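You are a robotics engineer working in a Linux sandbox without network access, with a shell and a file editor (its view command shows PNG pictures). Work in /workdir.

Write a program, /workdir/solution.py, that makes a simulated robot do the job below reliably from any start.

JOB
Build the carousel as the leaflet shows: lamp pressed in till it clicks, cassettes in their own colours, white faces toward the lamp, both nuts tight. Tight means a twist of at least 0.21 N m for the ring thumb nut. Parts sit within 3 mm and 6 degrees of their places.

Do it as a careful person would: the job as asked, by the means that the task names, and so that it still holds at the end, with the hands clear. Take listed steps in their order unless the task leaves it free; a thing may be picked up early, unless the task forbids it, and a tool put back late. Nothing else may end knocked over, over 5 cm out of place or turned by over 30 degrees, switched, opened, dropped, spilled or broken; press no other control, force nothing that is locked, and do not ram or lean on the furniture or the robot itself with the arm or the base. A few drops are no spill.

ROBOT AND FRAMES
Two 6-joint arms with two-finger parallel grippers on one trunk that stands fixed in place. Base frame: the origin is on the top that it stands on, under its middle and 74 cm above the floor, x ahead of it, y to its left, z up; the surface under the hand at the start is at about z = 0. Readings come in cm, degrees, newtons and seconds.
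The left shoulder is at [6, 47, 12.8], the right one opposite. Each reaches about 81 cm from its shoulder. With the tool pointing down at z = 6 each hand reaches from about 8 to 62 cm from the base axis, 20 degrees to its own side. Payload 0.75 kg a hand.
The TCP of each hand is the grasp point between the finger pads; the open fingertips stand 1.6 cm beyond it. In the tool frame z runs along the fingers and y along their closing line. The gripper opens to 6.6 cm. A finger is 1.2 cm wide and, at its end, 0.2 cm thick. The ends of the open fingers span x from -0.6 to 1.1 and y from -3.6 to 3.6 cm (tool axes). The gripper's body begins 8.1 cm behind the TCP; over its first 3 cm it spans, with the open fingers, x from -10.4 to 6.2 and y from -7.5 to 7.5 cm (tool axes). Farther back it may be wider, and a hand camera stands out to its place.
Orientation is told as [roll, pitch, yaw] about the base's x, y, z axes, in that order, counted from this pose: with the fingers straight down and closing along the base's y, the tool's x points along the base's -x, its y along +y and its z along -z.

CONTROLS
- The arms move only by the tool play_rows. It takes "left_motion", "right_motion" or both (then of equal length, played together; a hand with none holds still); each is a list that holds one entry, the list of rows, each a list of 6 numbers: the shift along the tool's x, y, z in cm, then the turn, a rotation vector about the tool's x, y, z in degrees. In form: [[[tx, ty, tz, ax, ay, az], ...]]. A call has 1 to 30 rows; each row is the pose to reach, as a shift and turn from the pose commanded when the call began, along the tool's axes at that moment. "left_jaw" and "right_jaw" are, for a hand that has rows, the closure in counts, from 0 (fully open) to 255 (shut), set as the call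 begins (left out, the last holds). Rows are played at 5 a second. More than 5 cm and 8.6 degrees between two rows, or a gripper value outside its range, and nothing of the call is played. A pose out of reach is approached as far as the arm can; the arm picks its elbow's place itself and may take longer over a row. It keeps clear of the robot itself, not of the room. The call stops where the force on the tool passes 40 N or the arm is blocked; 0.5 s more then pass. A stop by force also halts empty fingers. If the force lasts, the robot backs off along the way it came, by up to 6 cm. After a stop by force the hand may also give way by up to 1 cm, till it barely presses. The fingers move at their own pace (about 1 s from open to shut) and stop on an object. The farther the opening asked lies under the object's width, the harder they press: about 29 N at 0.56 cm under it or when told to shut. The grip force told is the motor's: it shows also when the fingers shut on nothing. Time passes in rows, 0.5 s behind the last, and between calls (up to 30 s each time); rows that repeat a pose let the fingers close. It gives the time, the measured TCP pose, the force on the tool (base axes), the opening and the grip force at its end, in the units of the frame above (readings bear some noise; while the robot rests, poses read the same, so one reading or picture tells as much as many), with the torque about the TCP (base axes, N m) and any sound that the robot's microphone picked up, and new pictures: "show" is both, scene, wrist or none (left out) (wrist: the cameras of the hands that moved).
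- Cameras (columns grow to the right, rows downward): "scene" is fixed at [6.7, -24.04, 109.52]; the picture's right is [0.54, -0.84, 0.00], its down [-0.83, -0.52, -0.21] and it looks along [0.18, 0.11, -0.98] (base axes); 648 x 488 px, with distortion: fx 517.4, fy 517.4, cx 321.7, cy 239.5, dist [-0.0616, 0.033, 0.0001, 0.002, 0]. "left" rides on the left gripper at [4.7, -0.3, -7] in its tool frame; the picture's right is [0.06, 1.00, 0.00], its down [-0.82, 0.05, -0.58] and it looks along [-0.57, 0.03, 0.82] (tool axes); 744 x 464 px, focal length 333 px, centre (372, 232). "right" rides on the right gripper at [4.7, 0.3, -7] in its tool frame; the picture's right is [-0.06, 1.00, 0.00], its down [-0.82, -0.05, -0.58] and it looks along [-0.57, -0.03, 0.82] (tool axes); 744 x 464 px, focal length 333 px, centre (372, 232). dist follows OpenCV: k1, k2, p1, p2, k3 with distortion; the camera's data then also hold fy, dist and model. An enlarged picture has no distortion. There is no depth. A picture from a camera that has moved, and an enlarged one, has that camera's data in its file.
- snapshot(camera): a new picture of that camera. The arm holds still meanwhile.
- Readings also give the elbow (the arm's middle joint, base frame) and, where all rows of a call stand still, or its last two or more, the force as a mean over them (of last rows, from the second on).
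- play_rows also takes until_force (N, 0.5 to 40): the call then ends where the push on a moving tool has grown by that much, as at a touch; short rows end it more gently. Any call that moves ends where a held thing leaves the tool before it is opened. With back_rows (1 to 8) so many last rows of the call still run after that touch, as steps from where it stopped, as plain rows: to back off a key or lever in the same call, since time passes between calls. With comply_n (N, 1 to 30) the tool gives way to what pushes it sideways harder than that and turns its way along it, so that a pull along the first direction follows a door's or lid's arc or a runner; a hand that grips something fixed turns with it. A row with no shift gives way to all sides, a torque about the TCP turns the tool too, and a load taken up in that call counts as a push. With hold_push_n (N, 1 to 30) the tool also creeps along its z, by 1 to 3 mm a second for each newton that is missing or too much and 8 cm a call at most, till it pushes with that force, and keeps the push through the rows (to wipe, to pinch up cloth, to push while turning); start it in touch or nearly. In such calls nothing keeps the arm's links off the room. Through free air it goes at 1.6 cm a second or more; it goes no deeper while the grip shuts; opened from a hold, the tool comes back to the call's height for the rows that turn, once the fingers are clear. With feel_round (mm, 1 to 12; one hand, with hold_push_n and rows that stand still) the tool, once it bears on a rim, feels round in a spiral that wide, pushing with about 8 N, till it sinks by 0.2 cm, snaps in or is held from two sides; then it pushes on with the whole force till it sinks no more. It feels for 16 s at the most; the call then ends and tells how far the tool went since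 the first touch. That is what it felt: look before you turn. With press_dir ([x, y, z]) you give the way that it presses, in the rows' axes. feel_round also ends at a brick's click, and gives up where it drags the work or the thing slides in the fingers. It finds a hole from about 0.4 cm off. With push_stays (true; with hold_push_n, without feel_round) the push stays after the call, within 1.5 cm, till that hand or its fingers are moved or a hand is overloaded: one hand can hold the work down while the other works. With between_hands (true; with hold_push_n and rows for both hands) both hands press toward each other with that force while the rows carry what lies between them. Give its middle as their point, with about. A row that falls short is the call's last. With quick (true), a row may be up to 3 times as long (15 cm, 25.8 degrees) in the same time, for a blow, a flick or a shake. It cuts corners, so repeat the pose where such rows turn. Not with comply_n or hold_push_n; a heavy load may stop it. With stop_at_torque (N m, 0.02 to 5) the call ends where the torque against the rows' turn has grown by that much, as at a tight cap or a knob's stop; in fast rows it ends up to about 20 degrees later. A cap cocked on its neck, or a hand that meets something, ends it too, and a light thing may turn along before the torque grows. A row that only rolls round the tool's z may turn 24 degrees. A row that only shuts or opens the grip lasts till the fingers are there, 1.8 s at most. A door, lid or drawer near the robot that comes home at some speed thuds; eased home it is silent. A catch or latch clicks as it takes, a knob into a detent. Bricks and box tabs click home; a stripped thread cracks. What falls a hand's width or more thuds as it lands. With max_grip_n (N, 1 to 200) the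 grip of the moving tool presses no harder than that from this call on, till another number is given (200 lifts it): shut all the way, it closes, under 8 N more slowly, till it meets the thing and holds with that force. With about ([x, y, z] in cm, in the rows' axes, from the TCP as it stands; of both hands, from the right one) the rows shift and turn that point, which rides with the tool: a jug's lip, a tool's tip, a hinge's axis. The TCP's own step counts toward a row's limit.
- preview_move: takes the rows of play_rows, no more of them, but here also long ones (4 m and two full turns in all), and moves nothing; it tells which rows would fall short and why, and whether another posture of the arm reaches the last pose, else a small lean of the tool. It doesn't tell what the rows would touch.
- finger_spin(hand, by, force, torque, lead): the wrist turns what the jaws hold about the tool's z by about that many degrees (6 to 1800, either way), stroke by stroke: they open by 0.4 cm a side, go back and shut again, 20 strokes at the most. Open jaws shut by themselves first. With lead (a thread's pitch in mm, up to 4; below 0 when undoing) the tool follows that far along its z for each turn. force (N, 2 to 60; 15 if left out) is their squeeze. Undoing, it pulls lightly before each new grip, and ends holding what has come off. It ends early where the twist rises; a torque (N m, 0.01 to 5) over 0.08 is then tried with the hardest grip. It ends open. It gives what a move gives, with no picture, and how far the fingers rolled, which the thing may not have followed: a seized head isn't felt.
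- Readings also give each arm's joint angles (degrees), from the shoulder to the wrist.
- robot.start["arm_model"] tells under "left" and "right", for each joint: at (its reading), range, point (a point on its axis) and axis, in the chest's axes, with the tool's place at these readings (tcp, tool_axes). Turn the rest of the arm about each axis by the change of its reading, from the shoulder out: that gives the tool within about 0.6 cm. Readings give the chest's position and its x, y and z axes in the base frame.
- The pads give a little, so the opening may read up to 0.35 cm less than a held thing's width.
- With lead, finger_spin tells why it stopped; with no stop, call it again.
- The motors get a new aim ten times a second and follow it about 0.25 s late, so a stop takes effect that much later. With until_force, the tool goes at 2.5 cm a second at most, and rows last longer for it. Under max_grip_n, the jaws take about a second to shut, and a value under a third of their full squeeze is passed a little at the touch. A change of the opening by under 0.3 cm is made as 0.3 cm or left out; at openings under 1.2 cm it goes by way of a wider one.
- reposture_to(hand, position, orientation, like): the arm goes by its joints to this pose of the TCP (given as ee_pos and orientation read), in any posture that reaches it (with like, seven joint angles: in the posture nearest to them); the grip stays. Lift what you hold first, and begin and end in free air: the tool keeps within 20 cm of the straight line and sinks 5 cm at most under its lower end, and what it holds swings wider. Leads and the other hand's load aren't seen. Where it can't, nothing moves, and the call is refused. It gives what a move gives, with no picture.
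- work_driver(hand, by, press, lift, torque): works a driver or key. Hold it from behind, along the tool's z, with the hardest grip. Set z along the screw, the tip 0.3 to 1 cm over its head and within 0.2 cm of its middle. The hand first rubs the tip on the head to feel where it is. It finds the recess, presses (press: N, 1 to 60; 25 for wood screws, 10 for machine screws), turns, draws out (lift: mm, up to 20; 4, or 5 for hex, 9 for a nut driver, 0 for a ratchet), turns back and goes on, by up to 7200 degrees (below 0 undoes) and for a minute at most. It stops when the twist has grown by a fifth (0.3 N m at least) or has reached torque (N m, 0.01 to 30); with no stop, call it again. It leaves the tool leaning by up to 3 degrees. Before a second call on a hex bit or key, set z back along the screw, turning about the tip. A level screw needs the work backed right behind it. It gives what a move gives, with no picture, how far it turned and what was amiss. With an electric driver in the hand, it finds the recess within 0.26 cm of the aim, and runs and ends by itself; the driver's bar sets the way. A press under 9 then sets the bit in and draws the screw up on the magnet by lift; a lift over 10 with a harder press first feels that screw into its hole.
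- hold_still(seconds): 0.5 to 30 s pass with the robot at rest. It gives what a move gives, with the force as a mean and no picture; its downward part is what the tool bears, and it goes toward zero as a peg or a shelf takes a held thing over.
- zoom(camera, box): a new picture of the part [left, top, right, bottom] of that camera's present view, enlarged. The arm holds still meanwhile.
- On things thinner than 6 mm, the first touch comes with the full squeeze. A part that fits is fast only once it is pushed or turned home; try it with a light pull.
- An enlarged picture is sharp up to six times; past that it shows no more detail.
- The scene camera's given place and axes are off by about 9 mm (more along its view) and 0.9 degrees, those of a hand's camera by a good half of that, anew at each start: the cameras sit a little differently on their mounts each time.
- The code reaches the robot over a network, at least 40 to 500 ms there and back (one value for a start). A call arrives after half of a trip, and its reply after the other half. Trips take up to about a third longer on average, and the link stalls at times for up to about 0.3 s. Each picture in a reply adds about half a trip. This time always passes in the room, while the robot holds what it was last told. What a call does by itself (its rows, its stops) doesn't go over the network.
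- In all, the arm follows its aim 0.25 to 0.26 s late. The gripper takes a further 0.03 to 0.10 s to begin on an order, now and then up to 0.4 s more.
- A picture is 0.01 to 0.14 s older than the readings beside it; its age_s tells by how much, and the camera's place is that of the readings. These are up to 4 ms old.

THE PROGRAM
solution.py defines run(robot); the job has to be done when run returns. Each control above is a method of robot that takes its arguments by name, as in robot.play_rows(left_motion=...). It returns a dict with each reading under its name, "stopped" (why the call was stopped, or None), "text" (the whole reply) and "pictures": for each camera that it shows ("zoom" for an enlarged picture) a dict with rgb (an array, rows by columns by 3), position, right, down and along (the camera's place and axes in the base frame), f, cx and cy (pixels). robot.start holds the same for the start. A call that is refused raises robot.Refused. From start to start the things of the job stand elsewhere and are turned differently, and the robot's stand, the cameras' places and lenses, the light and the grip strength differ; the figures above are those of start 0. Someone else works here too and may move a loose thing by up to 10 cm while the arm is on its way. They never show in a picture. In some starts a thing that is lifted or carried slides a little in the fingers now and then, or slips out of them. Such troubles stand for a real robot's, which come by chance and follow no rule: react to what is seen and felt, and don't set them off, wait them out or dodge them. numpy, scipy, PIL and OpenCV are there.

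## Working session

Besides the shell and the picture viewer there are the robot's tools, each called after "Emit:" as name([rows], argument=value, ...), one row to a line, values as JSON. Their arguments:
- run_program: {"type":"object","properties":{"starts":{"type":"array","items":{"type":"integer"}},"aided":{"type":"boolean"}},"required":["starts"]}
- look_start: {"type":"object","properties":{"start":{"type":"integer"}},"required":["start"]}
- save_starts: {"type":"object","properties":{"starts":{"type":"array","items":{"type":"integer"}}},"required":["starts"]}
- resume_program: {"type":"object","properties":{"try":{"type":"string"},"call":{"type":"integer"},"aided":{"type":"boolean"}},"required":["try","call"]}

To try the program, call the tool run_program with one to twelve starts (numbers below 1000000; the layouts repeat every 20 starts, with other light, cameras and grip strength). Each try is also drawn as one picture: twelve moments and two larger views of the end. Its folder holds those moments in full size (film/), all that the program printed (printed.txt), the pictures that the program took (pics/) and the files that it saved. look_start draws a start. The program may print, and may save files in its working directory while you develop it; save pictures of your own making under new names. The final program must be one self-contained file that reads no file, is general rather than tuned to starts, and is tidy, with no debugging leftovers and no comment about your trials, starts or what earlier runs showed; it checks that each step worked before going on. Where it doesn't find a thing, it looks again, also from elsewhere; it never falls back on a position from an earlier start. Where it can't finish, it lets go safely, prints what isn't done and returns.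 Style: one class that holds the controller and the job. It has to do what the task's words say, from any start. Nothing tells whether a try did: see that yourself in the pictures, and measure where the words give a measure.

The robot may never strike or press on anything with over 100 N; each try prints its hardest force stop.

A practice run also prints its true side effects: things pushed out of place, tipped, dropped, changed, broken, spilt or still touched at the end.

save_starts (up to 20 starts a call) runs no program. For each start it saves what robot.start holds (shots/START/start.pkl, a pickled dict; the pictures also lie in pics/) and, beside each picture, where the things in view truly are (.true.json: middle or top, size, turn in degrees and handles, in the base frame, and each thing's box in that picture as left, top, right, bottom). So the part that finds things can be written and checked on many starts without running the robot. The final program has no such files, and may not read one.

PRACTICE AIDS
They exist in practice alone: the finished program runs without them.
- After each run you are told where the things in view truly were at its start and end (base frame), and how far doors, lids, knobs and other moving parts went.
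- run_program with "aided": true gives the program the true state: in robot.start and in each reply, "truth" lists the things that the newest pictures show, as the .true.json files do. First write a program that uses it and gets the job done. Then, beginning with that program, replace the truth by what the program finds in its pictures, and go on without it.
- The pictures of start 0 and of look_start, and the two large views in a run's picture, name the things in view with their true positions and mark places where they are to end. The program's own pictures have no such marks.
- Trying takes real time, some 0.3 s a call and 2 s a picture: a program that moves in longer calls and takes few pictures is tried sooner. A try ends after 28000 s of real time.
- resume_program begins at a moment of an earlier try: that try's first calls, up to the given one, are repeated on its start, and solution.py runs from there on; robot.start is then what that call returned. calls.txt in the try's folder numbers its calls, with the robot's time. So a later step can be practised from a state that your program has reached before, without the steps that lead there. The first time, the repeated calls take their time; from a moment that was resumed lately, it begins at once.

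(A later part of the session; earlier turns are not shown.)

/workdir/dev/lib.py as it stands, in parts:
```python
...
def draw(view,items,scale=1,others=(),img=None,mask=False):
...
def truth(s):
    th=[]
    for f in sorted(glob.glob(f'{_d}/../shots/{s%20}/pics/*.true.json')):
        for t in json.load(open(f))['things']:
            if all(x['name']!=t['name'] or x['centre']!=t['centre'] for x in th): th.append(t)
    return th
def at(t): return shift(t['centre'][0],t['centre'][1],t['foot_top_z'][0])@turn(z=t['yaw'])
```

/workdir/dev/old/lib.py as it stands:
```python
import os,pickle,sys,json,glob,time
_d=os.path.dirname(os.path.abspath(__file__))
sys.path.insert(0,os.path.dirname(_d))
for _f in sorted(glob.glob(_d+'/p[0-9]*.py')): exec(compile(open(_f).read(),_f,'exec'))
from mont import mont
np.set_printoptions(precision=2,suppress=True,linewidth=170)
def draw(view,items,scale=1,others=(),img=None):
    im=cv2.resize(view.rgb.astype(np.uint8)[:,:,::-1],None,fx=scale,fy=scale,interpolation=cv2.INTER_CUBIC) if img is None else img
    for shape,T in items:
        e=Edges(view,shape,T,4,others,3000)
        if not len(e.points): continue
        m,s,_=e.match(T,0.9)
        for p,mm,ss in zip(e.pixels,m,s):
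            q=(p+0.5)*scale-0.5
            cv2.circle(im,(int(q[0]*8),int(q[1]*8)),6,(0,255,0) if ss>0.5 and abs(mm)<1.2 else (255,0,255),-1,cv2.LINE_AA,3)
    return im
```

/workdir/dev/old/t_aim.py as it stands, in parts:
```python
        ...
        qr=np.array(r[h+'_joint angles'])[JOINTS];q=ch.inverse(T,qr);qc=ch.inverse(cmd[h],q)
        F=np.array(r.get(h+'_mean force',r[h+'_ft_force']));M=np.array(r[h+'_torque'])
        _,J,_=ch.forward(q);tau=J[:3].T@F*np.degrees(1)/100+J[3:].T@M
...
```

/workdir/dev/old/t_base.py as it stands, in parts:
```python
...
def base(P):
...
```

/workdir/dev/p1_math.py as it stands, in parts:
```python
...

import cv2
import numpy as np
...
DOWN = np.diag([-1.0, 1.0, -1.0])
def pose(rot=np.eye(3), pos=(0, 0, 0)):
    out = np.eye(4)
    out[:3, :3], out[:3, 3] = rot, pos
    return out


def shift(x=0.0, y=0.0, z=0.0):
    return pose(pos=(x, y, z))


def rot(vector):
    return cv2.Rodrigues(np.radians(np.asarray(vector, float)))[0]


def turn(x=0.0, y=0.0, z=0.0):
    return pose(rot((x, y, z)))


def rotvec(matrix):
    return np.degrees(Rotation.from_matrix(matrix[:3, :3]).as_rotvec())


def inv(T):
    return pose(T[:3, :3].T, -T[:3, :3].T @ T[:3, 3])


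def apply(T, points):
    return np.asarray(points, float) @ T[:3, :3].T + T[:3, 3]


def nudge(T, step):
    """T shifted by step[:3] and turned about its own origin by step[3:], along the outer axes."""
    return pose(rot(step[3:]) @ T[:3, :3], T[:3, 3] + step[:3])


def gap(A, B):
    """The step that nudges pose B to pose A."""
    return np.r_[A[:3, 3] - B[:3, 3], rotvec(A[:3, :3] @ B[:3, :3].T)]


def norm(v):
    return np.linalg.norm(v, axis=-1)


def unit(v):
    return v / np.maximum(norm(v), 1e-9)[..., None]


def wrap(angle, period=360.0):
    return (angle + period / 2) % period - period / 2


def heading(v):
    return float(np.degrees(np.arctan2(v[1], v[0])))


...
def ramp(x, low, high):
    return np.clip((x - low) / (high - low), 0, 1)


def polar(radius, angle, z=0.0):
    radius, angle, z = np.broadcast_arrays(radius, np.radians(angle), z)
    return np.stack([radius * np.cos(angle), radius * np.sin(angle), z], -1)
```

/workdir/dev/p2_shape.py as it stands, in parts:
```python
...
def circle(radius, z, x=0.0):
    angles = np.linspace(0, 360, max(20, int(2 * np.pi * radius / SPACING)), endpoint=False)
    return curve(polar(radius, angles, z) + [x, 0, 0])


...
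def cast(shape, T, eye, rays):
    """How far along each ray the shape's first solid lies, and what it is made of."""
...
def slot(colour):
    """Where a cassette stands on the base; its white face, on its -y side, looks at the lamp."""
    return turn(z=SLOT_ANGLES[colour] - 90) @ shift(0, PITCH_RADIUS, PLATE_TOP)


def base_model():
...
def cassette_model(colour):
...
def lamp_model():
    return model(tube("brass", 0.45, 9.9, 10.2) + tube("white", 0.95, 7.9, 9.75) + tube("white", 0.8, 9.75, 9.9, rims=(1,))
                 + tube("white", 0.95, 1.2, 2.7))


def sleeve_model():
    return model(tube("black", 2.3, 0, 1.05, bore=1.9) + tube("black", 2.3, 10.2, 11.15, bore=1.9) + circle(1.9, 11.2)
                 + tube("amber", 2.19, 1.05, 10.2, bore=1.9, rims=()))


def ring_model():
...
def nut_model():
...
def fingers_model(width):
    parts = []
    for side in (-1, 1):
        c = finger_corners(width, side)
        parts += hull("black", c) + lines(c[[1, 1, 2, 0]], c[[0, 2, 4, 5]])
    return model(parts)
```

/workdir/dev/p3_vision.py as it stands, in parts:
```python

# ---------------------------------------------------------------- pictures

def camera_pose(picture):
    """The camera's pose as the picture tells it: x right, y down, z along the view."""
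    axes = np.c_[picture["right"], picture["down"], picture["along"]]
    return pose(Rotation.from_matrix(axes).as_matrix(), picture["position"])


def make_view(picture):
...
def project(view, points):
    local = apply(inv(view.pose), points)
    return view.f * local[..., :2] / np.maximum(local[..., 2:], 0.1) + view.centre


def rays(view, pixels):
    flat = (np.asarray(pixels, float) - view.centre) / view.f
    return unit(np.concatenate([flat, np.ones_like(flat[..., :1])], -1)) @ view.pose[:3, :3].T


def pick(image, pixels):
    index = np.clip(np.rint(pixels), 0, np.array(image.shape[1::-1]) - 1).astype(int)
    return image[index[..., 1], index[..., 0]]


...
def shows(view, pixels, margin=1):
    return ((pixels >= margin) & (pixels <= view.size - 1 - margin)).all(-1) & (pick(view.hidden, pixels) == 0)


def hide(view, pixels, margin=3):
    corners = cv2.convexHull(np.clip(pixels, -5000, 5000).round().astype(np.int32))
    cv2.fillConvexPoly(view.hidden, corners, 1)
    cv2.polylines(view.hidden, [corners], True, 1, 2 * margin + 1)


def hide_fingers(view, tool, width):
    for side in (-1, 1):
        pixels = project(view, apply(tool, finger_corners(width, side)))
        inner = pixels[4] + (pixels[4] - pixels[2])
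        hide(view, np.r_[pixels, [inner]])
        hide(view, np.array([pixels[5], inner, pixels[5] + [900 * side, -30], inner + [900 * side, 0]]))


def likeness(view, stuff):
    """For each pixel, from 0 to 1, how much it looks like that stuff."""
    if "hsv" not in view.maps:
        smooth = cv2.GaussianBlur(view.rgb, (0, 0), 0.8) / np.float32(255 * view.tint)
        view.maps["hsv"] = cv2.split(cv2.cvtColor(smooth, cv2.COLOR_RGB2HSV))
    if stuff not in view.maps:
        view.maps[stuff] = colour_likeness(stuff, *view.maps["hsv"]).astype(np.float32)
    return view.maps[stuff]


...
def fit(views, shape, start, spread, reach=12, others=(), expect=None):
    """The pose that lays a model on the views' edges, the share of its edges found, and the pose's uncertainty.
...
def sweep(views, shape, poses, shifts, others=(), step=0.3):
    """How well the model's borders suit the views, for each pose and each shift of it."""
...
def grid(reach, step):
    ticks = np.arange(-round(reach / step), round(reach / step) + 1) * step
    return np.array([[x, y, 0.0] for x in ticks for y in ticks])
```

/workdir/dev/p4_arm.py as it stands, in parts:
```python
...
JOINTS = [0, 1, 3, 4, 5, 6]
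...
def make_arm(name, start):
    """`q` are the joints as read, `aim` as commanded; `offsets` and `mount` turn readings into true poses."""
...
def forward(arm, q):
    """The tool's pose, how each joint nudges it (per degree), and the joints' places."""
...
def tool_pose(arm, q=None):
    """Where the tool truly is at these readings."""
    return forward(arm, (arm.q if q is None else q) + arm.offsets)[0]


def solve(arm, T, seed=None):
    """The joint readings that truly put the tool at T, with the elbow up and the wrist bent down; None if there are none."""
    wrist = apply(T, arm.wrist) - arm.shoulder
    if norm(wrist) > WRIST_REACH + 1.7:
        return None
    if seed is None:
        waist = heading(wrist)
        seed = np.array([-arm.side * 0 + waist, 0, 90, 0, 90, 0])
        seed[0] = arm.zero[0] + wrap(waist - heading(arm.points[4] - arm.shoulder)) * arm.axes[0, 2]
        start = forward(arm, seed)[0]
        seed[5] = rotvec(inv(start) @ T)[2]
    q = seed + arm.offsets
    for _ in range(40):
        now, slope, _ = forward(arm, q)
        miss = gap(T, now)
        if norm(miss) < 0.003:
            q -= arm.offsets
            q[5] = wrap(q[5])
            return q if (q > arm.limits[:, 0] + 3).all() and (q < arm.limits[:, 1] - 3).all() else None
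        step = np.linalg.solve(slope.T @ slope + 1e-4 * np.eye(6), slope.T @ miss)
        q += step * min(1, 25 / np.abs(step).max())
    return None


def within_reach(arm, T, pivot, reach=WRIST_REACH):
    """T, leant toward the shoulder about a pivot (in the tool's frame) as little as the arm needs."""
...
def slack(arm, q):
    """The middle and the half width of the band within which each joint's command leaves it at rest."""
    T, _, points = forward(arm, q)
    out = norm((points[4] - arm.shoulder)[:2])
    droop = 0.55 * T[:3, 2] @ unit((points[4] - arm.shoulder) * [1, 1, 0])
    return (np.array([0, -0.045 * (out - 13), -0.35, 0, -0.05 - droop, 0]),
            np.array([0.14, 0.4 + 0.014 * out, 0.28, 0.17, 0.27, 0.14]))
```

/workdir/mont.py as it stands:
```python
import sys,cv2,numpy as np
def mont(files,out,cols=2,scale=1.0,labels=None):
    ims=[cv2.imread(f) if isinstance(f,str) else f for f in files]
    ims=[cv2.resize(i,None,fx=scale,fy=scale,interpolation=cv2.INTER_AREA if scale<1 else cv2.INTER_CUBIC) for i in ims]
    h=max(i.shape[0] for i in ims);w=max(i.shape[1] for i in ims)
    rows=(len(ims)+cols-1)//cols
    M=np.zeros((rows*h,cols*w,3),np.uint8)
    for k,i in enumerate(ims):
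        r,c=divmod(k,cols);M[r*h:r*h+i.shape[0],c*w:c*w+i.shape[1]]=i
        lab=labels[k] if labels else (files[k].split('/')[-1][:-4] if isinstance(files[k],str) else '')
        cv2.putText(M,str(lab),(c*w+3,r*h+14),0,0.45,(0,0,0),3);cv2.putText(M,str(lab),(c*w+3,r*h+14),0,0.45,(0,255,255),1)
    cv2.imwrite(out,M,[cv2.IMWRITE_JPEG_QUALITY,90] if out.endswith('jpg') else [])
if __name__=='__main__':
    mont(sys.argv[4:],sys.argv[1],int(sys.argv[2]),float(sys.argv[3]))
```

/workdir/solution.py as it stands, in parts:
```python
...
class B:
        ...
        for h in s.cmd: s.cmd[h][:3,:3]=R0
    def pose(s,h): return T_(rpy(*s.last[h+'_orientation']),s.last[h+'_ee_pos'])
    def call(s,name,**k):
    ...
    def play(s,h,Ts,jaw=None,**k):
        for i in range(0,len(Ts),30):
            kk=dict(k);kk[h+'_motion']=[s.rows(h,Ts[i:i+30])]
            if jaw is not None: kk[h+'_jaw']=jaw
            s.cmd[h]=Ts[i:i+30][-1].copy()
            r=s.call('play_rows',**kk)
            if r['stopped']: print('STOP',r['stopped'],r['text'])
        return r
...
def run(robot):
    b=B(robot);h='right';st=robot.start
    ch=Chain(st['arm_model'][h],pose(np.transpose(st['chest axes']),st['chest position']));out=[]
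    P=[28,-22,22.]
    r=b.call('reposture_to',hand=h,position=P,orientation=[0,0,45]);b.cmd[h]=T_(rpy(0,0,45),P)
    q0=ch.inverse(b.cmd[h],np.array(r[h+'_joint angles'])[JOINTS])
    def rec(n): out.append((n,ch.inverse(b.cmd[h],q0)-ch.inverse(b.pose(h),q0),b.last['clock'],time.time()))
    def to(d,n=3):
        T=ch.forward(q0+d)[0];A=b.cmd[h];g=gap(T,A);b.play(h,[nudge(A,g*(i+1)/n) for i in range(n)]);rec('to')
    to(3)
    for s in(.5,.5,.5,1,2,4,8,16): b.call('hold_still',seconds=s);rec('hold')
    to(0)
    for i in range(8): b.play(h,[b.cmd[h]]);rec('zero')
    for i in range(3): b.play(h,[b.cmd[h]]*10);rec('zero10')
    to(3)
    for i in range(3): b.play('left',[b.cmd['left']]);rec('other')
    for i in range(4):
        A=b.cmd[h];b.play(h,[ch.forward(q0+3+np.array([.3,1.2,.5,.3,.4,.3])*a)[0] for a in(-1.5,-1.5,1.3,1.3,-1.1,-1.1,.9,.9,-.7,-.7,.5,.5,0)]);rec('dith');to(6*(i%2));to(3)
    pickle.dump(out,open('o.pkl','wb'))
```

```bash
cd /workdir; python3 - <<'E'
s=open('dev/p4_arm.py').read()
s=s.replace('''        waist = heading(wrist)
        seed = np.array([-arm.side * 0 + waist, 0, 90, 0, 90, 0])
        seed[0] = arm.zero[0] + wrap(waist - heading(arm.points[4] - arm.shoulder)) * arm.axes[0, 2]
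        start = forward(arm, seed)[0]
        seed[5] = rotvec(inv(start) @ T)[2]
''','''        waist = arm.zero[0] + wrap(heading(wrist) - heading(arm.points[4] - arm.shoulder)) * arm.axes[0, 2]
        seed = np.array([waist, 0, 90, 0, 90, 0])
        now, slope, _ = forward(arm, seed)
        seed[5] = rotvec(inv(now) @ T)[2] * np.sign(slope[3:, 5] @ now[:3, 2])
''')
s+='''

def refine(arm, q, told):
    """Joint readings, sharpened by the tool pose that is read with them."""
    now, slope, _ = forward(arm, q)
    weights = np.array([100, 100, 100, 10, 10, 10.0])
    return q + np.linalg.solve(slope.T @ (slope * weights[:, None]) + np.eye(6), slope.T @ (weights * gap(told, now)))


def hand_pose(position, facing, pitch=0.0):
    """The tool pointing down with its camera looking along the heading `facing`, then pitched that way."""
    return pose(rot((0, 0, facing)) @ rot((0, -pitch, 0)) @ DOWN, position)
'''
open('dev/p4_arm.py','w').write(s)
s=open('dev/p3_vision.py').read()
s=s.replace('''    if stuff not in view.maps:
        view.maps[stuff] = colour''','''        view.maps["edge"] = ramp(norm(cv2.morphologyEx(np.sqrt(view.rgb + 8), cv2.MORPH_GRADIENT, np.ones((3, 3)))), 1, 3)
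    if stuff not in view.maps:
        view.maps[stuff] = colour''')
s+='''

def vote(views, cells, probes):
    """How well the views suit a thing at each cell. A probe is a stuff, points round the cell, and a weight."""
    total, count = np.zeros((2, len(cells)))
    for view in views:
        inside = np.flatnonzero(shows(view, project(view, cells + probes[0][1].mean(0))))
        if not len(inside):
            continue
        spread = 1 + 2 * round(0.4 * view.f / np.median(norm(cells[inside] - view.pose[:3, 3])))
        for stuff, points, weight in probes:
            like = likeness(view, stuff)
            if weight > 0:
                like = cv2.dilate(like, np.ones((spread, spread)))
            pixels = project(view, cells[inside, None] + points)
            seen = shows(view, pixels)
            total[inside] += weight * (pick(like, pixels) * seen).mean(1)
            count[inside] += max(weight, 0) * seen.mean(1)
    return total / (count + 0.5)


def peaks(cells, score, count, apart):
    """The indices of the best cells that lie well apart."""
    score, best = score.copy(), []
    while len(best) < count and score.max() > 0.05:
        best.append(score.argmax())
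        score[norm(cells - cells[best[-1]]) < apart] = 0
    return best
'''
open('dev/p3_vision.py','w').write(s)
E
cat > dev/p6_ctrl.py <<'E'


# ---------------------------------------------------------------- the controller and the job

class Carousel:
    """Drives the robot's arms and cameras, and builds the carousel with them."""

    def __init__(self, robot):
        self.robot = robot
        self.left, self.right = self.arms = [make_arm(name, robot.start) for name in ("left", "right")]
        self.read(robot.start)
        for arm in self.arms:
            arm.aim = arm.q + slack(arm, arm.q)[0]
        self.base = make_thing("base", "base", base_model())
        self.scene = Record(error=np.eye(4), tint=np.ones(3))
        self.sightings, self.heard = [], ""

    # ------------------------------------------------------------ moving

    def read(self, reply):
        for arm in self.arms:
            attitude = Rotation.from_euler("xyz", reply[arm.name + "_orientation"], degrees=True).as_matrix() @ DOWN
            arm.q = refine(arm, np.array(reply[arm.name + "_joint angles"])[JOINTS], pose(attitude, reply[arm.name + "_ee_pos"]))
            arm.width, arm.force = reply[arm.name + "_width"], np.array(reply[arm.name + "_ft_force"])

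    def call(self, control, **arguments):
        reply = getattr(self.robot, control)(**arguments)
        self.read(reply)
        self.heard += reply["text"]
        return reply

    def play(self, arm, aims, opening=None, **options):
        """Play joint commands as rows; False if the call was stopped."""
        if opening is not None:
            options[arm.name + "_jaw"] = int(np.clip(round((OPEN - opening) / OPEN * 255), 0, 255))
        for first in range(0, len(aims), 20):
            origin = inv(forward(arm, arm.aim)[0])
            steps = [origin @ forward(arm, aim)[0] for aim in aims[first:first + 20]]
            options[arm.name + "_motion"] = [[[*map(float, step[:3, 3]), *map(float, rotvec(step))] for step in steps]]
            self.reply = self.call("play_rows", **options)
            arm.aim = aims[first:first + 20][-1]
            if self.reply["stopped"]:
                arm.aim = arm.q + slack(arm, arm.q)[0]
                return False
        return True

    def follow(self, arm, path, rest=0, **options):
        """Lead the joints along a path, each commanded beyond it by its friction's slack."""
        middle, half = slack(arm, arm.q)
        side, last, aims = np.clip((arm.aim - arm.q - middle) / half, -1, 1), arm.q, []
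        led = np.zeros(6, bool)
        for q in path:
            going = np.abs(q - last) > 0.05
            side, last, led = np.where(going, np.sign(q - last), side), np.where(going, q, last), led | going
            middle, half = slack(arm, q)
            aims.append(last + middle + half * side)
        start = arm.q
        done = self.play(arm, spaced(arm, [arm.aim] + aims) + aims[-1:] * rest, **options)
        if done:
            middle, half = slack(arm, arm.q)
            offset = arm.aim - arm.q - middle
            offset += 0.6 * (led & (np.abs(arm.q - start) > 0.25)) * (half * side - offset)
            arm.aim = arm.q + middle + np.clip(offset, -half, half)
        return done

    def move(self, arm, T, pace=3.0, pivot=(0, 0, 0), **options):
        """Move the tool to T so that its pivot goes in a straight line, `pace` cm a row."""
        start, path = tool_pose(arm) @ shift(*pivot), [arm.q]
        step = gap(T @ shift(*pivot), start)
        count = int(max(2, np.ceil(norm(step[:3]) / pace), np.ceil(norm(step[3:]) / 6)))
        for share in np.linspace(0, 1, count + 1)[1:]:
            path.append(solve(arm, nudge(start, step * share) @ shift(*-np.array(pivot)), path[-1]))
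            if path[-1] is None:
                raise Trouble(f"the {arm.name} arm can't reach {T[:3, 3].round()}")
        return self.follow(arm, path[1:], **options)

    def swing(self, arm, T, **options):
        """Move the tool to T by its joints, at an evenly changing height."""
        goal, start = solve(arm, T), tool_pose(arm)
        if goal is None:
            raise Trouble(f"the {arm.name} arm can't reach {T[:3, 3].round()}")
        path, count = [], int(max(2, np.abs(goal - arm.q).max() / 7.5, norm(gap(T, start)[:3]) / 3.5))
        for share in np.linspace(0, 1, count + 1)[1:]:
            q = arm.q + (goal - arm.q) * share
            between = tool_pose(arm, q)
            between[2, 3] = max(between[2, 3], start[2, 3] + (T[2, 3] - start[2, 3]) * share)
            raised = solve(arm, between, q)
            path.append(q if raised is None else raised)
        return self.follow(arm, path, **options)

    def settle(self, arm, T, point=(0, 0, 0), within=0.07, tries=6):
        """Correct the tool until a point that rides with it lies where T puts it."""
        for _ in range(tries):
            miss = gap(T @ shift(*point), tool_pose(arm) @ shift(*point))
            if norm(miss[:2]) < within and abs(miss[2]) < 3 * within and norm(miss[3:]) < 12 * within:
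                return True
            self.move(arm, T)
        return False

    def grip(self, arm, opening, **options):
        self.play(arm, [arm.aim], opening, **options)

    # ------------------------------------------------------------ looking

    def look(self, arm):
        picture = self.robot.snapshot(camera=arm.name)["pictures"][arm.name]
        view = make_view(picture)
        view.arm, view.tint, view.width = arm, arm.tint, arm.width
        arm.q = view.q = refine(arm, arm.q, view.pose @ inv(arm.told_mount))
        self.place_view(view)
        hide_fingers(view, view.tool, arm.width)
        return view

    def place_view(self, view):
        view.tool = tool_pose(view.arm, view.q)
        view.pose = view.tool @ view.arm.mount

    def look_from_above(self):
        view = make_view(self.robot.snapshot(camera="scene")["pictures"]["scene"])
        view.pose, view.tint = self.scene.error @ view.pose, self.scene.tint
        for arm in self.arms:
            T, _, joints = forward(arm, arm.q + arm.offsets)
            spine = [joints[0], joints[1], joints[2], joints[4], apply(T, [0, 0, -7])]
            for a, b in zip(spine, spine[1:]):
                hide(view, project(view, np.array([a, b])), int(3.5 * view.f / norm(b - view.pose[:3, 3])))
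        return view

    def viewpoint(self, arm, target, facing, pitch, distance):
        """A tool pose from which the clear part of the hand's picture is filled by the target."""
        T = hand_pose((0, 0, 0), facing, pitch)
        T[:3, 3] = target - apply(T, arm.mount[:3, 3] + distance * unit(np.array([-0.28, 0, 1])))
        return within_reach(arm, T, apply(inv(T), target))

    def find_fingers(self, arm):
        """See where the camera sits on its gripper."""
        self.play(arm, [arm.aim], 3.0, show="wrist")
        picture = self.reply["pictures"][arm.name]
        arm.told_mount = arm.mount = inv(forward(arm, arm.q)[0]) @ camera_pose(picture)
        for opening in (3.0, OPEN):
            self.grip(arm, opening)
            view = make_view(self.robot.snapshot(camera=arm.name)["pictures"][arm.name])
            view.pose = arm.mount
            found = fit([view], fingers_model(arm.width), np.eye(4), [0.5] * 6, 40)
            if found.share > 0.5:
                self.sightings.append(Record(arm=arm, q=None, seen=inv(view.pose) @ found.pose))
                arm.mount = shift(*-found.pose[:3, 3]) @ arm.mount

    def calibrate(self):
        """Find the joint offsets and camera mounts that best agree with all sightings of the base and the fingers."""
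        anchor = shift(*self.base.pose[:2, 3]) @ turn(z=heading(self.base.pose[:3, 0]))

        def misfit(x):
            for arm, own in zip(self.arms, x[:24].reshape(2, 12)):
                arm.offsets, arm.mount = own[:6], nudge(arm.told_mount, own[6:])
            self.base.pose = nudge(anchor, np.r_[x[24:26], 0, 0, 0, x[26]])
            misses = [x[:24] / np.tile(np.repeat([1.5, 3.0, 0.4, 0.5], 3), 2), x[24:] / 20]
            for s in self.sightings:
                if s.q is None:
                    misses.append(gap(s.arm.mount @ s.seen, np.eye(4)) / np.repeat([0.05, 0.5], 3))
                else:
                    misses.append(gap(tool_pose(s.arm, s.q) @ s.arm.mount @ s.seen, self.base.pose) / np.repeat([0.06, 0.15], 3))
            return np.concatenate(misses)

        best = least_squares(misfit, np.zeros(27), max_nfev=8)
        return np.abs(misfit(best.x)[27:]).max(initial=0)
E
cat >> dev/p4_arm.py <<'E'


def spaced(arm, aims):
    """The commands after the first, with more put between them where a row would be too long."""
    poses, out = [forward(arm, aim)[0] for aim in aims], []
    for a, b, A, B in zip(aims, aims[1:], poses, poses[1:]):
        step = gap(B, A)
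        out += list(np.linspace(a, b, 2 + int(max(norm(step[:3]) / 4.6, norm(step[3:]) / 8.3)))[1:])
    return out
E
cat > dev/p5_things.py <<'E'


# ---------------------------------------------------------------- finding things

OPEN = 6.61
Trouble = RuntimeError
TABLE = np.array([[x, y, 0] for x in np.arange(8, 62, 0.6) for y in np.arange(-74, 40, 0.6)])


def make_thing(name, kind, shape):
    return Record(name=name, kind=kind, shape=shape, pose=None, fitted=False)


def round_about(radius, z, count=8):
    return polar(radius, np.arange(count) * 360 / count, z)


def find_base(views, shape, cells, yaws):
    """The base's pose from the colours of its slots."""
    def probes(yaw):
        return [(colour, apply(turn(z=yaw) @ slot(colour), [[-1.2, 0, 1.2], [1.2, 0, 1.2]]), 1 / 8) for colour in SLOT_ANGLES]

    scores = np.array([vote(views, cells, probes(yaw)) for yaw in yaws])
    best = None
    for index in peaks(cells, scores.max(0), 3, 4):
        near = [shift(*cells[index]) @ turn(z=yaws[scores[:, index].argmax()] + more) for more in (-8, -4, 0, 4, 8)]
        shifts = grid(1.5, 0.3)
        score = sweep(views, shape, near, shifts)
        i, k = np.unravel_index(score.argmax(), score.shape)
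        found = fit(views, shape, shift(*shifts[k]) @ near[i], [2, 2, 2, 4, 4, 6], 14)
        if best is None or found.share > best.share:
            best = found
        if best.share > 0.5:
            break
    return best
E
cat > dev/x_survey.py <<'E'

    def sight_base(self, arm, facing, pitch, distance):
        self.swing(arm, self.viewpoint(arm, apply(self.base.pose, [0, 0, 2]), facing, pitch, distance), rest=2)
        view = self.look(arm)
        found = fit([view], self.base.shape, self.base.pose, [2, 2, 2, 4, 4, 4], 14)
        first = found.share
        if found.share < 0.55:
            found = find_base([view], self.base.shape, self.base.pose[:3, 3] + grid(7, 0.7), heading(self.base.pose[:3, 0]) + np.array([-8, 0, 8]))
        if found and found.share > 0.45:
            self.sightings.append(Record(arm=arm, q=view.q, seen=inv(view.pose) @ found.pose))
            worst = self.calibrate()
        self.log.append(('sight', arm.name, round(first, 2), found and round(found.share, 2), found and gap(found.pose, self.base.pose), worst))
        return view

    def survey(self):
        self.log = []
        for arm in self.arms:
            self.move(arm, within_reach(arm, shift(z=max(0, 28 - tool_pose(arm)[2, 3])) @ tool_pose(arm), (0, 0, 0)))
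            self.swing(arm, hand_pose(arm.shoulder * [1, 1, 0] + [17, -arm.side * 4, 30], 0))
            self.find_fingers(arm)
        views = [self.look_from_above()]
        t = time.time()
        found = find_base(views, self.base.shape, np.array([[x, y, 0] for x in np.arange(12, 52, 1) for y in np.arange(-60, 10, 1)]), np.arange(0, 360, 10))
        self.log.append(('scene', found.share, gap(found.pose, np.eye(4)), time.time() - t))
        self.base.pose = found.pose
        for arm, shots in ((self.right, ((0, 0, 32), (-90, 0, 32), (-45, 20, 32), (45, 20, 32), (100, 0, 32))), (self.left, ((0, 25, 38), (-50, 10, 36), (50, 10, 36)))):
            out = heading(self.base.pose[:3, 3] - arm.shoulder)
            for facing, pitch, distance in shots:
                views.append(self.sight_base(arm, out + facing, pitch, distance))
            for x, y, facing in ((26, 22, -20), (36, 14, -75), (20, 8, 10)) if arm is self.left else ((30, -32, -40), (22, -48, 0), (30, -62, 40)):
                self.swing(arm, within_reach(arm, hand_pose((x, y, 27), facing, 12), (0, 0, 0)), rest=1)
                views.append(self.look(arm))
            self.swing(arm, hand_pose(arm.shoulder * [1, 1, 0] + [17, -arm.side * 4, 30], 0))
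        for v in views[1:]:
            self.place_view(v)
        self.scene.error = self.base.pose @ inv(found.pose)
        views[0].pose = self.scene.error @ views[0].pose
        return views


def run(robot):
    import pickle
    job = Carousel(robot)
    views = job.survey()
    for v in views:
        v.rgb, v.maps = v.rgb.astype(np.uint8), {}
    pickle.dump((views, job.log, job.arms, job.base.pose, job.sightings), open("survey.pkl", "wb"))
E
sed -i 's/^import cv2/import time\nimport cv2/' dev/p1_math.py; cat dev/p[1-6]*.py dev/x_survey.py > solution.py; python3 -c "import solution"
```

```text
(no output)
```

Emit:
run_program(starts=[11])

```text
start 11: the program ran to its end; ended at 92 s after 47 calls; force stops 0; side effects: none; picture: runs/009_start11/film.png
truly, at the start (base frame, cm): carousel base middle [27.4, -21.0, 7.2], turned 94.0 degrees; red strip cassette middle [36.7, 4.5, 5.5], turned 112.0 degrees; orange strip cassette middle [44.8, -51.0, 5.5], turned -90.0 degrees; yellow strip cassette middle [29.6, 15.3, 5.5], turned 82.0 degrees; green strip cassette middle [47.7, -40.6, 5.5], turned -93.0 degrees; teal strip cassette middle [46.2, -59.7, 5.5], turned 6.0 degrees; blue strip cassette middle [24.1, 8.8, 5.5], turned -111.0 degrees; purple strip cassette middle [44.8, -45.0, 5.5], turned -90.0 degrees; brown strip cassette middle [26.1, 18.1, 5.5], turned 114.0 degrees; filter sleeve middle [36.7, 16.6, 6.1], turned -174.0 degrees; carousel top ring middle [32.3, -46.3, 2.5], turned -100.0 degrees; arc lamp middle [40.9, 1.0, 5.7], turned -96.0 degrees; ring thumb nut middle [23.5, 13.9, 1.4], turned -96.0 degrees; ring thumb nut middle [37.8, 9.9, 1.4], turned -150.0 degrees; lamp tray middle [33.1, 7.8,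 1.1], turned -96.0 degrees; black dosing tube middle [53.2, -63.1, 0.3]
truly, at the end (base frame, cm): carousel base middle [27.4, -21.0, 7.2], turned 94.0 degrees; red strip cassette middle [36.7, 4.5, 5.5], turned 112.0 degrees; orange strip cassette middle [44.8, -51.0, 5.5], turned -90.0 degrees; yellow strip cassette middle [29.6, 15.3, 5.5], turned 82.0 degrees; green strip cassette middle [47.7, -40.6, 5.5], turned -93.0 degrees; teal strip cassette middle [46.2, -59.7, 5.5], turned 6.0 degrees; blue strip cassette middle [24.1, 8.8, 5.5], turned -111.0 degrees; purple strip cassette middle [44.8, -45.0, 5.5], turned -90.0 degrees; brown strip cassette middle [26.1, 18.1, 5.5], turned 114.0 degrees; filter sleeve middle [36.7, 16.6, 6.1], turned -174.0 degrees; carousel top ring middle [32.3, -46.3, 2.5], turned -100.0 degrees; arc lamp middle [40.9, 1.0, 5.7], turned -96.0 degrees; ring thumb nut middle [23.5, 13.9, 1.4], turned -96.0 degrees; ring thumb nut middle [37.8, 9.9, 1.4], turned -150.0 degrees; ring tray middle [35.0, -48.0, 1.1], turned -90.0 degrees; teal test t-shirt middle [50.0, 35.6, 2.8], its own corners (two of the hem, then the upper outer ends) [[56.3, 33.8, 0.2], [53.4, 42.5, 0.2], [50.4, 45.2, 0.1], [54.4, 27.4, 0.1]], the middle of its top edge [40.0, 37.7, 0.2], 20% lying open
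```

```bash
cd /workdir
cat > dev/t1.py <<'E'
from lib import *
views,log,arms,B,S=pickle.load(open(glob.glob('runs/009*/survey.pkl')[0],'rb'))
for l in log: print(l)
for a in arms: print(a.offsets,gap(a.mount,a.told_mount))
for s in S:
    print(s.arm.name,gap(s.arm.mount@s.seen,np.eye(4)) if s.q is None else gap(tool_pose(s.arm,s.q)@s.arm.mount@s.seen,B))
print(gap(B,at([t for t in truth(11) if t['name']=='carousel base'][0])))
M={'carousel base':base_model(),'filter sleeve':sleeve_model(),'carousel top ring':ring_model(),'arc lamp':lamp_model(),'ring thumb nut':nut_model(),**{c+' strip cassette':cassette_model(c) for c in HUES}}
for v in views: v.rgb=v.rgb.astype(np.float32)
mont([draw(v,[(M[t['name']],at(t)) for t in truth(11) if t['name'] in M],mask=True) for v in [views[i] for i in(0,1,6,7,8,9,12,13,14)]],'v/a.jpg',3,.7)
E
rm -f v/a.jpg; python3 dev/t1.py
```

```text
('scene', 0.6793166433857367, array([ 27.91, -19.07,  -0.75,  -0.92,  -3.42,  93.5 ]), 0.4661576747894287)
('sight', 'right', 0.78, 0.78, array([-0.06,  1.34,  0.02,  1.64,  0.13,  0.03]), np.float64(0.4672362354588741))
('sight', 'right', 0.75, 0.75, array([-0.22, -0.49, -0.02, -0.53,  0.15, -0.04]), np.float64(0.9478120637980829))
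('sight', 'right', 0.78, 0.78, array([-0.01,  0.11,  0.  , -0.31, -0.21,  0.78]), np.float64(1.0569425848841876))
('sight', 'right', 0.79, 0.79, array([-0.  ,  0.11,  0.12,  0.25,  0.17, -0.08]), np.float64(1.235892983667833))
('sight', 'right', 0.76, 0.76, array([-0.03, -0.  ,  0.  , -0.05, -0.06,  0.  ]), np.float64(1.2329628429911301))
('sight', 'left', 0.76, 0.76, array([-1.44, -2.72,  2.01, -4.51,  2.28, -0.75]), np.float64(1.228978359015227))
('sight', 'left', 0.76, 0.76, array([-0.13,  0.09, -0.11,  0.08,  0.17, -0.47]), np.float64(1.3483959953226674))
('sight', 'left', 0.78, 0.78, array([-0.18, -0.07, -0.02, -0.27,  0.2 ,  0.14]), np.float64(1.219704450155992))
[ 0.9   0.5  -0.11 -3.77  2.86  0.86] [ 0.09 -0.27 -0.06 -0.33 -0.03 -0.23]
[ 1.23  0.04 -0.14 -1.38  1.05  1.08] [ 0.12  0.49 -0.19 -0.11  0.3  -0.04]
left [-0.01 -0.   -0.01 -0.12  0.45  0.11]
left [-0.01 -0.    0.   -0.09  0.55  0.12]
right [ 0.    0.01  0.01 -0.17  0.57 -0.07]
right [ 0.01  0.01  0.01 -0.15  0.61  0.08]
right [ 0.02 -0.01  0.01 -0.13 -0.08  0.05]
right [ 0.01 -0.01 -0.02  0.07  0.03  0.01]
right [-0.02 -0.   -0.03  0.09 -0.13  0.03]
right [ 0.03 -0.02  0.06  0.1   0.13 -0.01]
right [-0.03 -0.   -0.01 -0.02 -0.05  0.01]
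left [ 0.06  0.    0.   -0.09 -0.04  0.03]
left [-0.03  0.03 -0.02 -0.08 -0.02 -0.14]
left [-0.03  0.01 -0.02 -0.14  0.04  0.02]
[-0.66  0.19  0.    0.    0.    0.28]
```

View /workdir/v/a.jpg

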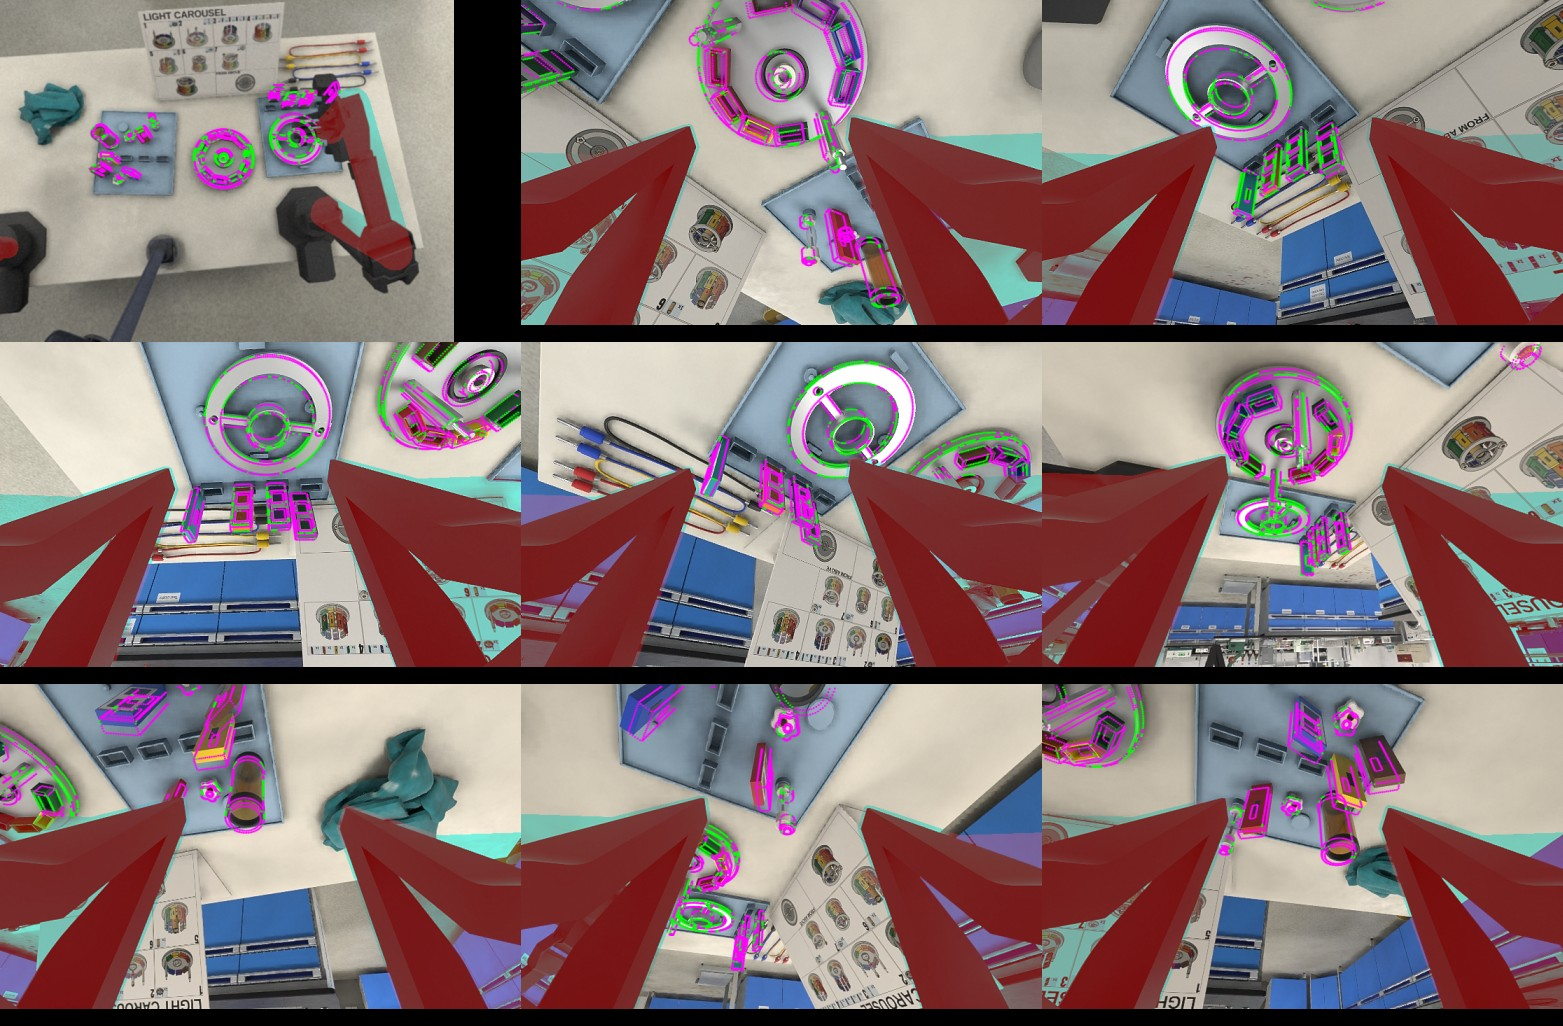

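```bash
cd /workdir; cat > dev/t2.py <<'E'
from lib import *
M={'carousel base':base_model(),'filter sleeve':sleeve_model(),'carousel top ring':ring_model(),'arc lamp':lamp_model(),'ring thumb nut':nut_model(),**{c+' strip cassette':cassette_model(c) for c in HUES}}
stats={}
def pix(v,shape,T,others):
    p=project(v,apply(T,shape.points));lo=np.maximum(p.min(0),0).astype(int);hi=np.minimum(p.max(0)+1,v.size-1).astype(int)
    if (hi-lo<4).any(): return
    g=np.stack(np.meshgrid(np.arange(lo[0],hi[0]),np.arange(lo[1],hi[1])),-1);r=rays(v,g.reshape(-1,2));d,m=cast(shape,T,v.pose[:3,3],r)
    for s,P in others: m[cast(s,P,v.pose[:3,3],r)[0]<d]=0
    m=m.reshape(g.shape[:2]);m[~shows(v,g)]=0
    for i in set(m.ravel())-{0}:
        k=cv2.erode((m==i).astype(np.uint8),np.ones((3,3)))>0
        if k.sum()>3: yield STUFFS[i],v.rgb[g[k][:,1],g[k][:,0]]
for s in range(20):
    st=pickle.load(open(f'shots/{s}/start.pkl','rb'));th=[(t['name'],M[t['name']],at(t)) for t in truth(s) if t['name'] in M and t['tilt']<20]
    v=make_view(st['pictures']['scene']);E=[]
    for n,S,T in th:
        if 'base' in n or 'top ring' in n or 'sleeve' in n:
            sh=grid(3,.3);sc=sweep([v],S,[T],sh);r=fit([v],S,shift(*sh[sc.argmax()])@T,[1,1,1,.5,.5,1],6);E.append((r.share,r.pose,T))
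    _,A,T=max(E,key=lambda e:e[0]);v.pose=shift(*(T[:3,3]-A[:3,3]))@v.pose
    fits=[]
    for n,S,T in th:
        sh=grid(1.5,.25);sc=sweep([v],S,[T],sh);r=fit([v],S,shift(*sh[sc.argmax()])@T,[.5,.5,.2,.3,.3,1],4);fits.append((n,S,r.pose,r.share))
    tab=np.median(pick(v.rgb,project(v,grid(6,1)+[14,0,0])),0);tint=tab/tab.mean();row=[]
    for n,S,T,q in fits:
        if q<.4: continue
        for stuff,c in pix(v,S,T,[(b,c) for a,b,c,d in fits if c is not T]):
            if n=='carousel base' and stuff=='grey': row=np.median(c,0)/tint
            stats.setdefault((n[:3]+n[9:11] if 'strip' not in n else 'cas',stuff),[]).append(cv2.cvtColor((c/tab*.8).astype(np.float32)[None],cv2.COLOR_RGB2HSV)[0])
    print(s,tab,tint,row)
for k,a in sorted(stats.items()):
    m=np.array([np.r_[np.median(wrap(x[:,0]-HUES.get(k[1],0))),np.median(x[:,1:],0)] for x in a]);al=np.concatenate([x[np.linspace(0,len(x)-1,50).astype(int)] for x in a]);al[:,0]=wrap(al[:,0]-HUES.get(k[1],0))
    if k[0]!='carba': print(k,len(a),'h',np.percentile(al[:,0],[5,50,95]).round(),'s',np.percentile(al[:,1],[5,50,95]),'v',np.percentile(al[:,2],[5,50,95]),'med s',m[:,1].min().round(2),m[:,1].max().round(2))
E
python3 dev/t2.py
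```

```text
0 [196. 214. 212.] [0.95 1.03 1.02] [145.98 151.14 160.39]
1 [210. 211. 197.] [1.02 1.02 0.96] [127.52 132.78 141.17]
2 [173. 168. 154.] [1.05 1.02 0.93] [128.76 132.59 141.43]
3 [205. 205. 193.] [1.02 1.02 0.96] [134.33 138.25 146.84]
4 [179. 179. 165.] [1.03 1.03 0.95] [123.69 126.61 135.24]
5 [208. 211. 205.] [1.   1.01 0.99] [138.   141.95 150.17]
6 [193. 188. 179.] [1.03 1.01 0.96] [128.64 132.06 136.61]
7 [197. 193. 179.] [1.04 1.02 0.94] [136.71 139.55 148.34]
8 [194. 195. 186.] [1.01 1.02 0.97] [135.35 137.61 147.36]
9 [181. 182. 171.] [1.02 1.02 0.96] [116.04 118.34 124.91]
10 [209. 193. 175.] [1.09 1.   0.91] [118.71 122.58 129.69]
11 [185. 180. 166.] [1.05 1.02 0.94] [128.21 131.77 140.75]
12 [202. 206. 184.] [1.02 1.04 0.93] [110.39 113.04 117.97]
13 [210. 202. 187.] [1.05 1.01 0.94] [149.27 154.2  163.36]
14 [212. 214. 203.] [1.01 1.02 0.97] [95.93 95.04 98.12]
15 [191. 194. 192.] [0.99 1.01 1.  ] [142.99 146.73 156.27]
16 [198. 201. 192.] [1.01 1.02 0.97] [132.33 136.23 143.65]
17 [175. 172. 159.] [1.04 1.02 0.94] [125.3  128.46 136.84]
18 [166. 163. 151.] [1.04 1.02 0.94] [114.7  117.79 126.09]
19 [191. 185. 178.] [1.03 1.   0.96] [124.72 127.77 136.94]
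('arc', 'brass') 7 h [-19.  39.  40.] s [0.05 0.55 0.59] v [0.37 0.64 0.75] med s 0.05 0.59
('arc', 'white') 19 h [-151. -142.    4.] s [0.01 0.08 0.21] v [0.32 0.68 0.87] med s 0.04 0.26
('carto', 'metal') 19 h [-149. -139. -126.] s [0.06 0.08 0.22] v [0.24 0.75 0.94] med s 0.06 0.19
('cas', 'black') 13 h [-165. -135.   52.] s [0.08 0.25 0.47] v [0.16 0.23 0.29] med s 0.12 0.47
('cas', 'blue') 20 h [-4. -1.  2.] s [0.44 0.64 0.75] v [0.31 0.64 0.82] med s 0.55 0.75
('cas', 'brown') 4 h [-39.  -5.   3.] s [0.11 0.3  0.39] v [0.21 0.31 0.51] med s 0.27 0.35
('cas', 'green') 17 h [ 4. 17. 69.] s [0.27 0.48 0.57] v [0.19 0.31 0.57] med s 0.32 0.54
('cas', 'orange') 10 h [-68.  -6.  -1.] s [0.13 0.62 0.76] v [0.3  0.54 0.98] med s 0.49 0.74
('cas', 'purple') 14 h [-46. -15.  -6.] s [0.33 0.49 0.56] v [0.25 0.39 0.68] med s 0.4 0.52
('cas', 'red') 17 h [-16.  -3.   1.] s [0.31 0.57 0.65] v [0.34 0.5  0.77] med s 0.48 0.61
('cas', 'teal') 19 h [ 5.  9. 22.] s [0.39 0.61 0.71] v [0.26 0.47 0.76] med s 0.48 0.71
('cas', 'white') 47 h [-159. -140.   42.] s [0.02 0.14 0.19] v [0.48 0.57 0.72] med s 0.01 0.21
('cas', 'yellow') 18 h [-5. -2.  1.] s [0.34 0.6  0.72] v [0.42 0.69 0.97] med s 0.44 0.71
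('filee', 'amber') 10 h [-145.   31.   43.] s [0.03 0.18 0.51] v [0.27 0.38 0.5 ] med s 0.12 0.46
('filee', 'black') 10 h [-156. -140.   83.] s [0.03 0.11 0.32] v [0.11 0.18 0.3 ] med s 0.07 0.2
('rinb ', 'brass') 25 h [24. 36. 43.] s [0.51 0.88 1.  ] v [0.11 0.18 0.37] med s 0.55 1.0
('rinb ', 'white') 38 h [-150. -132.   29.] s [0.01 0.04 0.13] v [0.49 0.85 0.98] med s 0.02 0.1
```

```bash
cd /workdir; cat > dev/x_grip.py <<'E'

def run(robot):
    import pickle
    job = Carousel(robot);out=[]
    L,R=job.left,job.right
    for a in job.arms: job.find_fingers(a)
    job.swing(R,hand_pose((22,-28,30),90,20))
    for f in (0,-90):
        job.swing(L,hand_pose((22,8,22),f));job.swing(R,hand_pose((22,-22,28),90,55),rest=2)
        out.append((job.look(R),tool_pose(L)))
    job.swing(R,hand_pose((30,-20,28),0,40),rest=2);out.append((job.look(R),tool_pose(R)))
    pickle.dump(out,open('o.pkl','wb'))
E
cat dev/p[1-6]*.py dev/x_grip.py > solution.py; python3 - <<'E'
import sys;sys.path.insert(0,'/workdir/dev')
from lib import *
for s in range(20):
    for t in truth(s):
        if 'leaflet' in t['name']: print(s,t['centre'],t['size'],t['yaw'],end='; ')
E
```

```text
2 [61.1, -24.3, 13.3] [42.0, 19.3, 26.5] -91.0; 3 [62.0, -21.0, 13.3] [42.0, 19.3, 26.5] -90.0; 5 [62.8, -17.2, 13.3] [42.0, 19.3, 26.5] -89.0; 6 [62.0, -21.0, 13.3] [42.0, 19.3, 26.5] -90.0; 7 [61.2, -18.6, 13.3] [42.0, 19.3, 26.5] -90.0; 8 [61.6, -20.3, 13.3] [42.0, 19.3, 26.5] -88.0; 9 [62.6, -20.7, 13.3] [42.0, 19.3, 26.5] -91.0; 13 [62.1, -25.1, 13.3] [42.0, 19.3, 26.5] -91.0; 15 [62.1, -15.2, 13.3] [42.0, 19.3, 26.5] -87.0; 16 [63.0, -19.3, 13.3] [42.0, 19.3, 26.5] -89.0; 17 [62.5, -15.1, 13.3] [42.0, 19.3, 26.5] -93.0; 18 [62.0, -26.0, 13.3] [42.0, 19.3, 26.5] -90.0; 19 [61.2, -18.8, 13.3] [42.0, 19.3, 26.5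] -91.0; 
```

Emit:
run_program(starts=[0])

```text
start 0: the program ran to its end; ended at 26 s after 20 calls; force stops 0; side effects: none; picture: runs/010_start0/film.png
truly, at the start (base frame, cm): carousel base middle [28.3, -21.0, 7.2], turned 76.0 degrees; red strip cassette middle [30.0, 11.0, 5.5], turned 65.0 degrees; orange strip cassette middle [44.8, -51.0, 5.5], turned -90.0 degrees; yellow strip cassette middle [37.0, 10.0, 5.5], turned -54.0 degrees; green strip cassette middle [44.8, -39.0, 5.5], turned -90.0 degrees; teal strip cassette middle [48.3, -42.0, 5.5], turned 88.0 degrees; blue strip cassette middle [24.8, 16.3, 5.5], turned 7.0 degrees; purple strip cassette middle [44.8, -45.0, 5.5], turned -90.0 degrees; brown strip cassette middle [30.3, 15.8, 5.5], turned 98.0 degrees; filter sleeve middle [37.6, 0.5, 6.1], turned 157.0 degrees; carousel top ring middle [30.5, -54.4, 2.4], turned 143.0 degrees; arc lamp middle [43.5, 0.0, 5.7], turned -90.0 degrees; ring thumb nut middle [45.3, 13.8, 1.4], turned 65.0 degrees; ring thumb nut middle [22.2, 9.2, 1.4], turned 16.0 degrees; lamp tray middle [35.0, 6.0, 1.1], turned -90.0 degrees; teal test t-shirt middle [50.0, 35.6, 2.8], its own corners (two of the hem, then the upper outer ends) [[56.3, 33.8, 0.2], [53.4, 42.5, 0.2], [50.4, 45.2, 0.1], [54.4, 27.4, 0.1]], the middle of its top edge [40.0, 37.7, 0.2], 20% lying open
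truly, at the end (base frame, cm): carousel base middle [28.3, -21.0, 7.2], turned 76.0 degrees; red strip cassette middle [30.0, 11.0, 5.5], turned 65.0 degrees; orange strip cassette middle [44.8, -51.0, 5.5], turned -90.0 degrees; yellow strip cassette middle [37.0, 10.0, 5.5], turned -54.0 degrees; green strip cassette middle [44.8, -39.0, 5.5], turned -90.0 degrees; teal strip cassette middle [48.3, -42.0, 5.5], turned 88.0 degrees; purple strip cassette middle [44.8, -45.0, 5.5], turned -90.0 degrees; filter sleeve middle [37.6, 0.5, 6.1], turned 157.0 degrees; carousel top ring middle [30.5, -54.4, 2.4], turned 143.0 degrees; arc lamp middle [43.5, 0.0, 5.7], turned -90.0 degrees; ring thumb nut middle [45.3, 13.8, 1.4], turned 65.0 degrees; ring thumb nut middle [22.2, 9.2, 1.4], turned 16.0 degrees; lamp tray middle [35.0, 6.0, 1.1], turned -90.0 degrees; light carousel leaflet middle [62.0, -21.0, 13.3], turned -90.0 degrees; ring tray middle [35.0, -48.0, 1.1], turned -90.0 degrees; teal test t-shirt middle [50.0, 35.6, 2.8], its own corners (two of the hem, then the upper outer ends) [[56.3, 33.8, 0.2], [53.4, 42.5, 0.2], [50.4, 45.2, 0.1], [54.4, 27.4, 0.1]], the middle of its top edge [40.0, 37.7, 0.2], 20% lying open
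```

```bash
cd /workdir; rm -f v/a.jpg; python3 - <<'E'
import sys;sys.path.insert(0,'/workdir/dev')
from lib import *
o=pickle.load(open(glob.glob('runs/010*/o.pkl')[0],'rb'));ims=[]
for v,T in o[:2]:
    im=np.clip(v.rgb[:,:,::-1]**.7*5.3,0,255).astype(np.uint8).copy()
    for x in range(-10,11,5):
      for y in (0,):
        for z in(0,-5,-10,-15):
            p=project(v,apply(T,[x,y,z] if not ims else [y,x,z]));cv2.circle(im,tuple(p.astype(int)),2,(0,255,0),-1)
    ims.append(im[::-1,::-1].copy())
mont(ims,'v/a.jpg',2)
E
```

```text
(no output)
```

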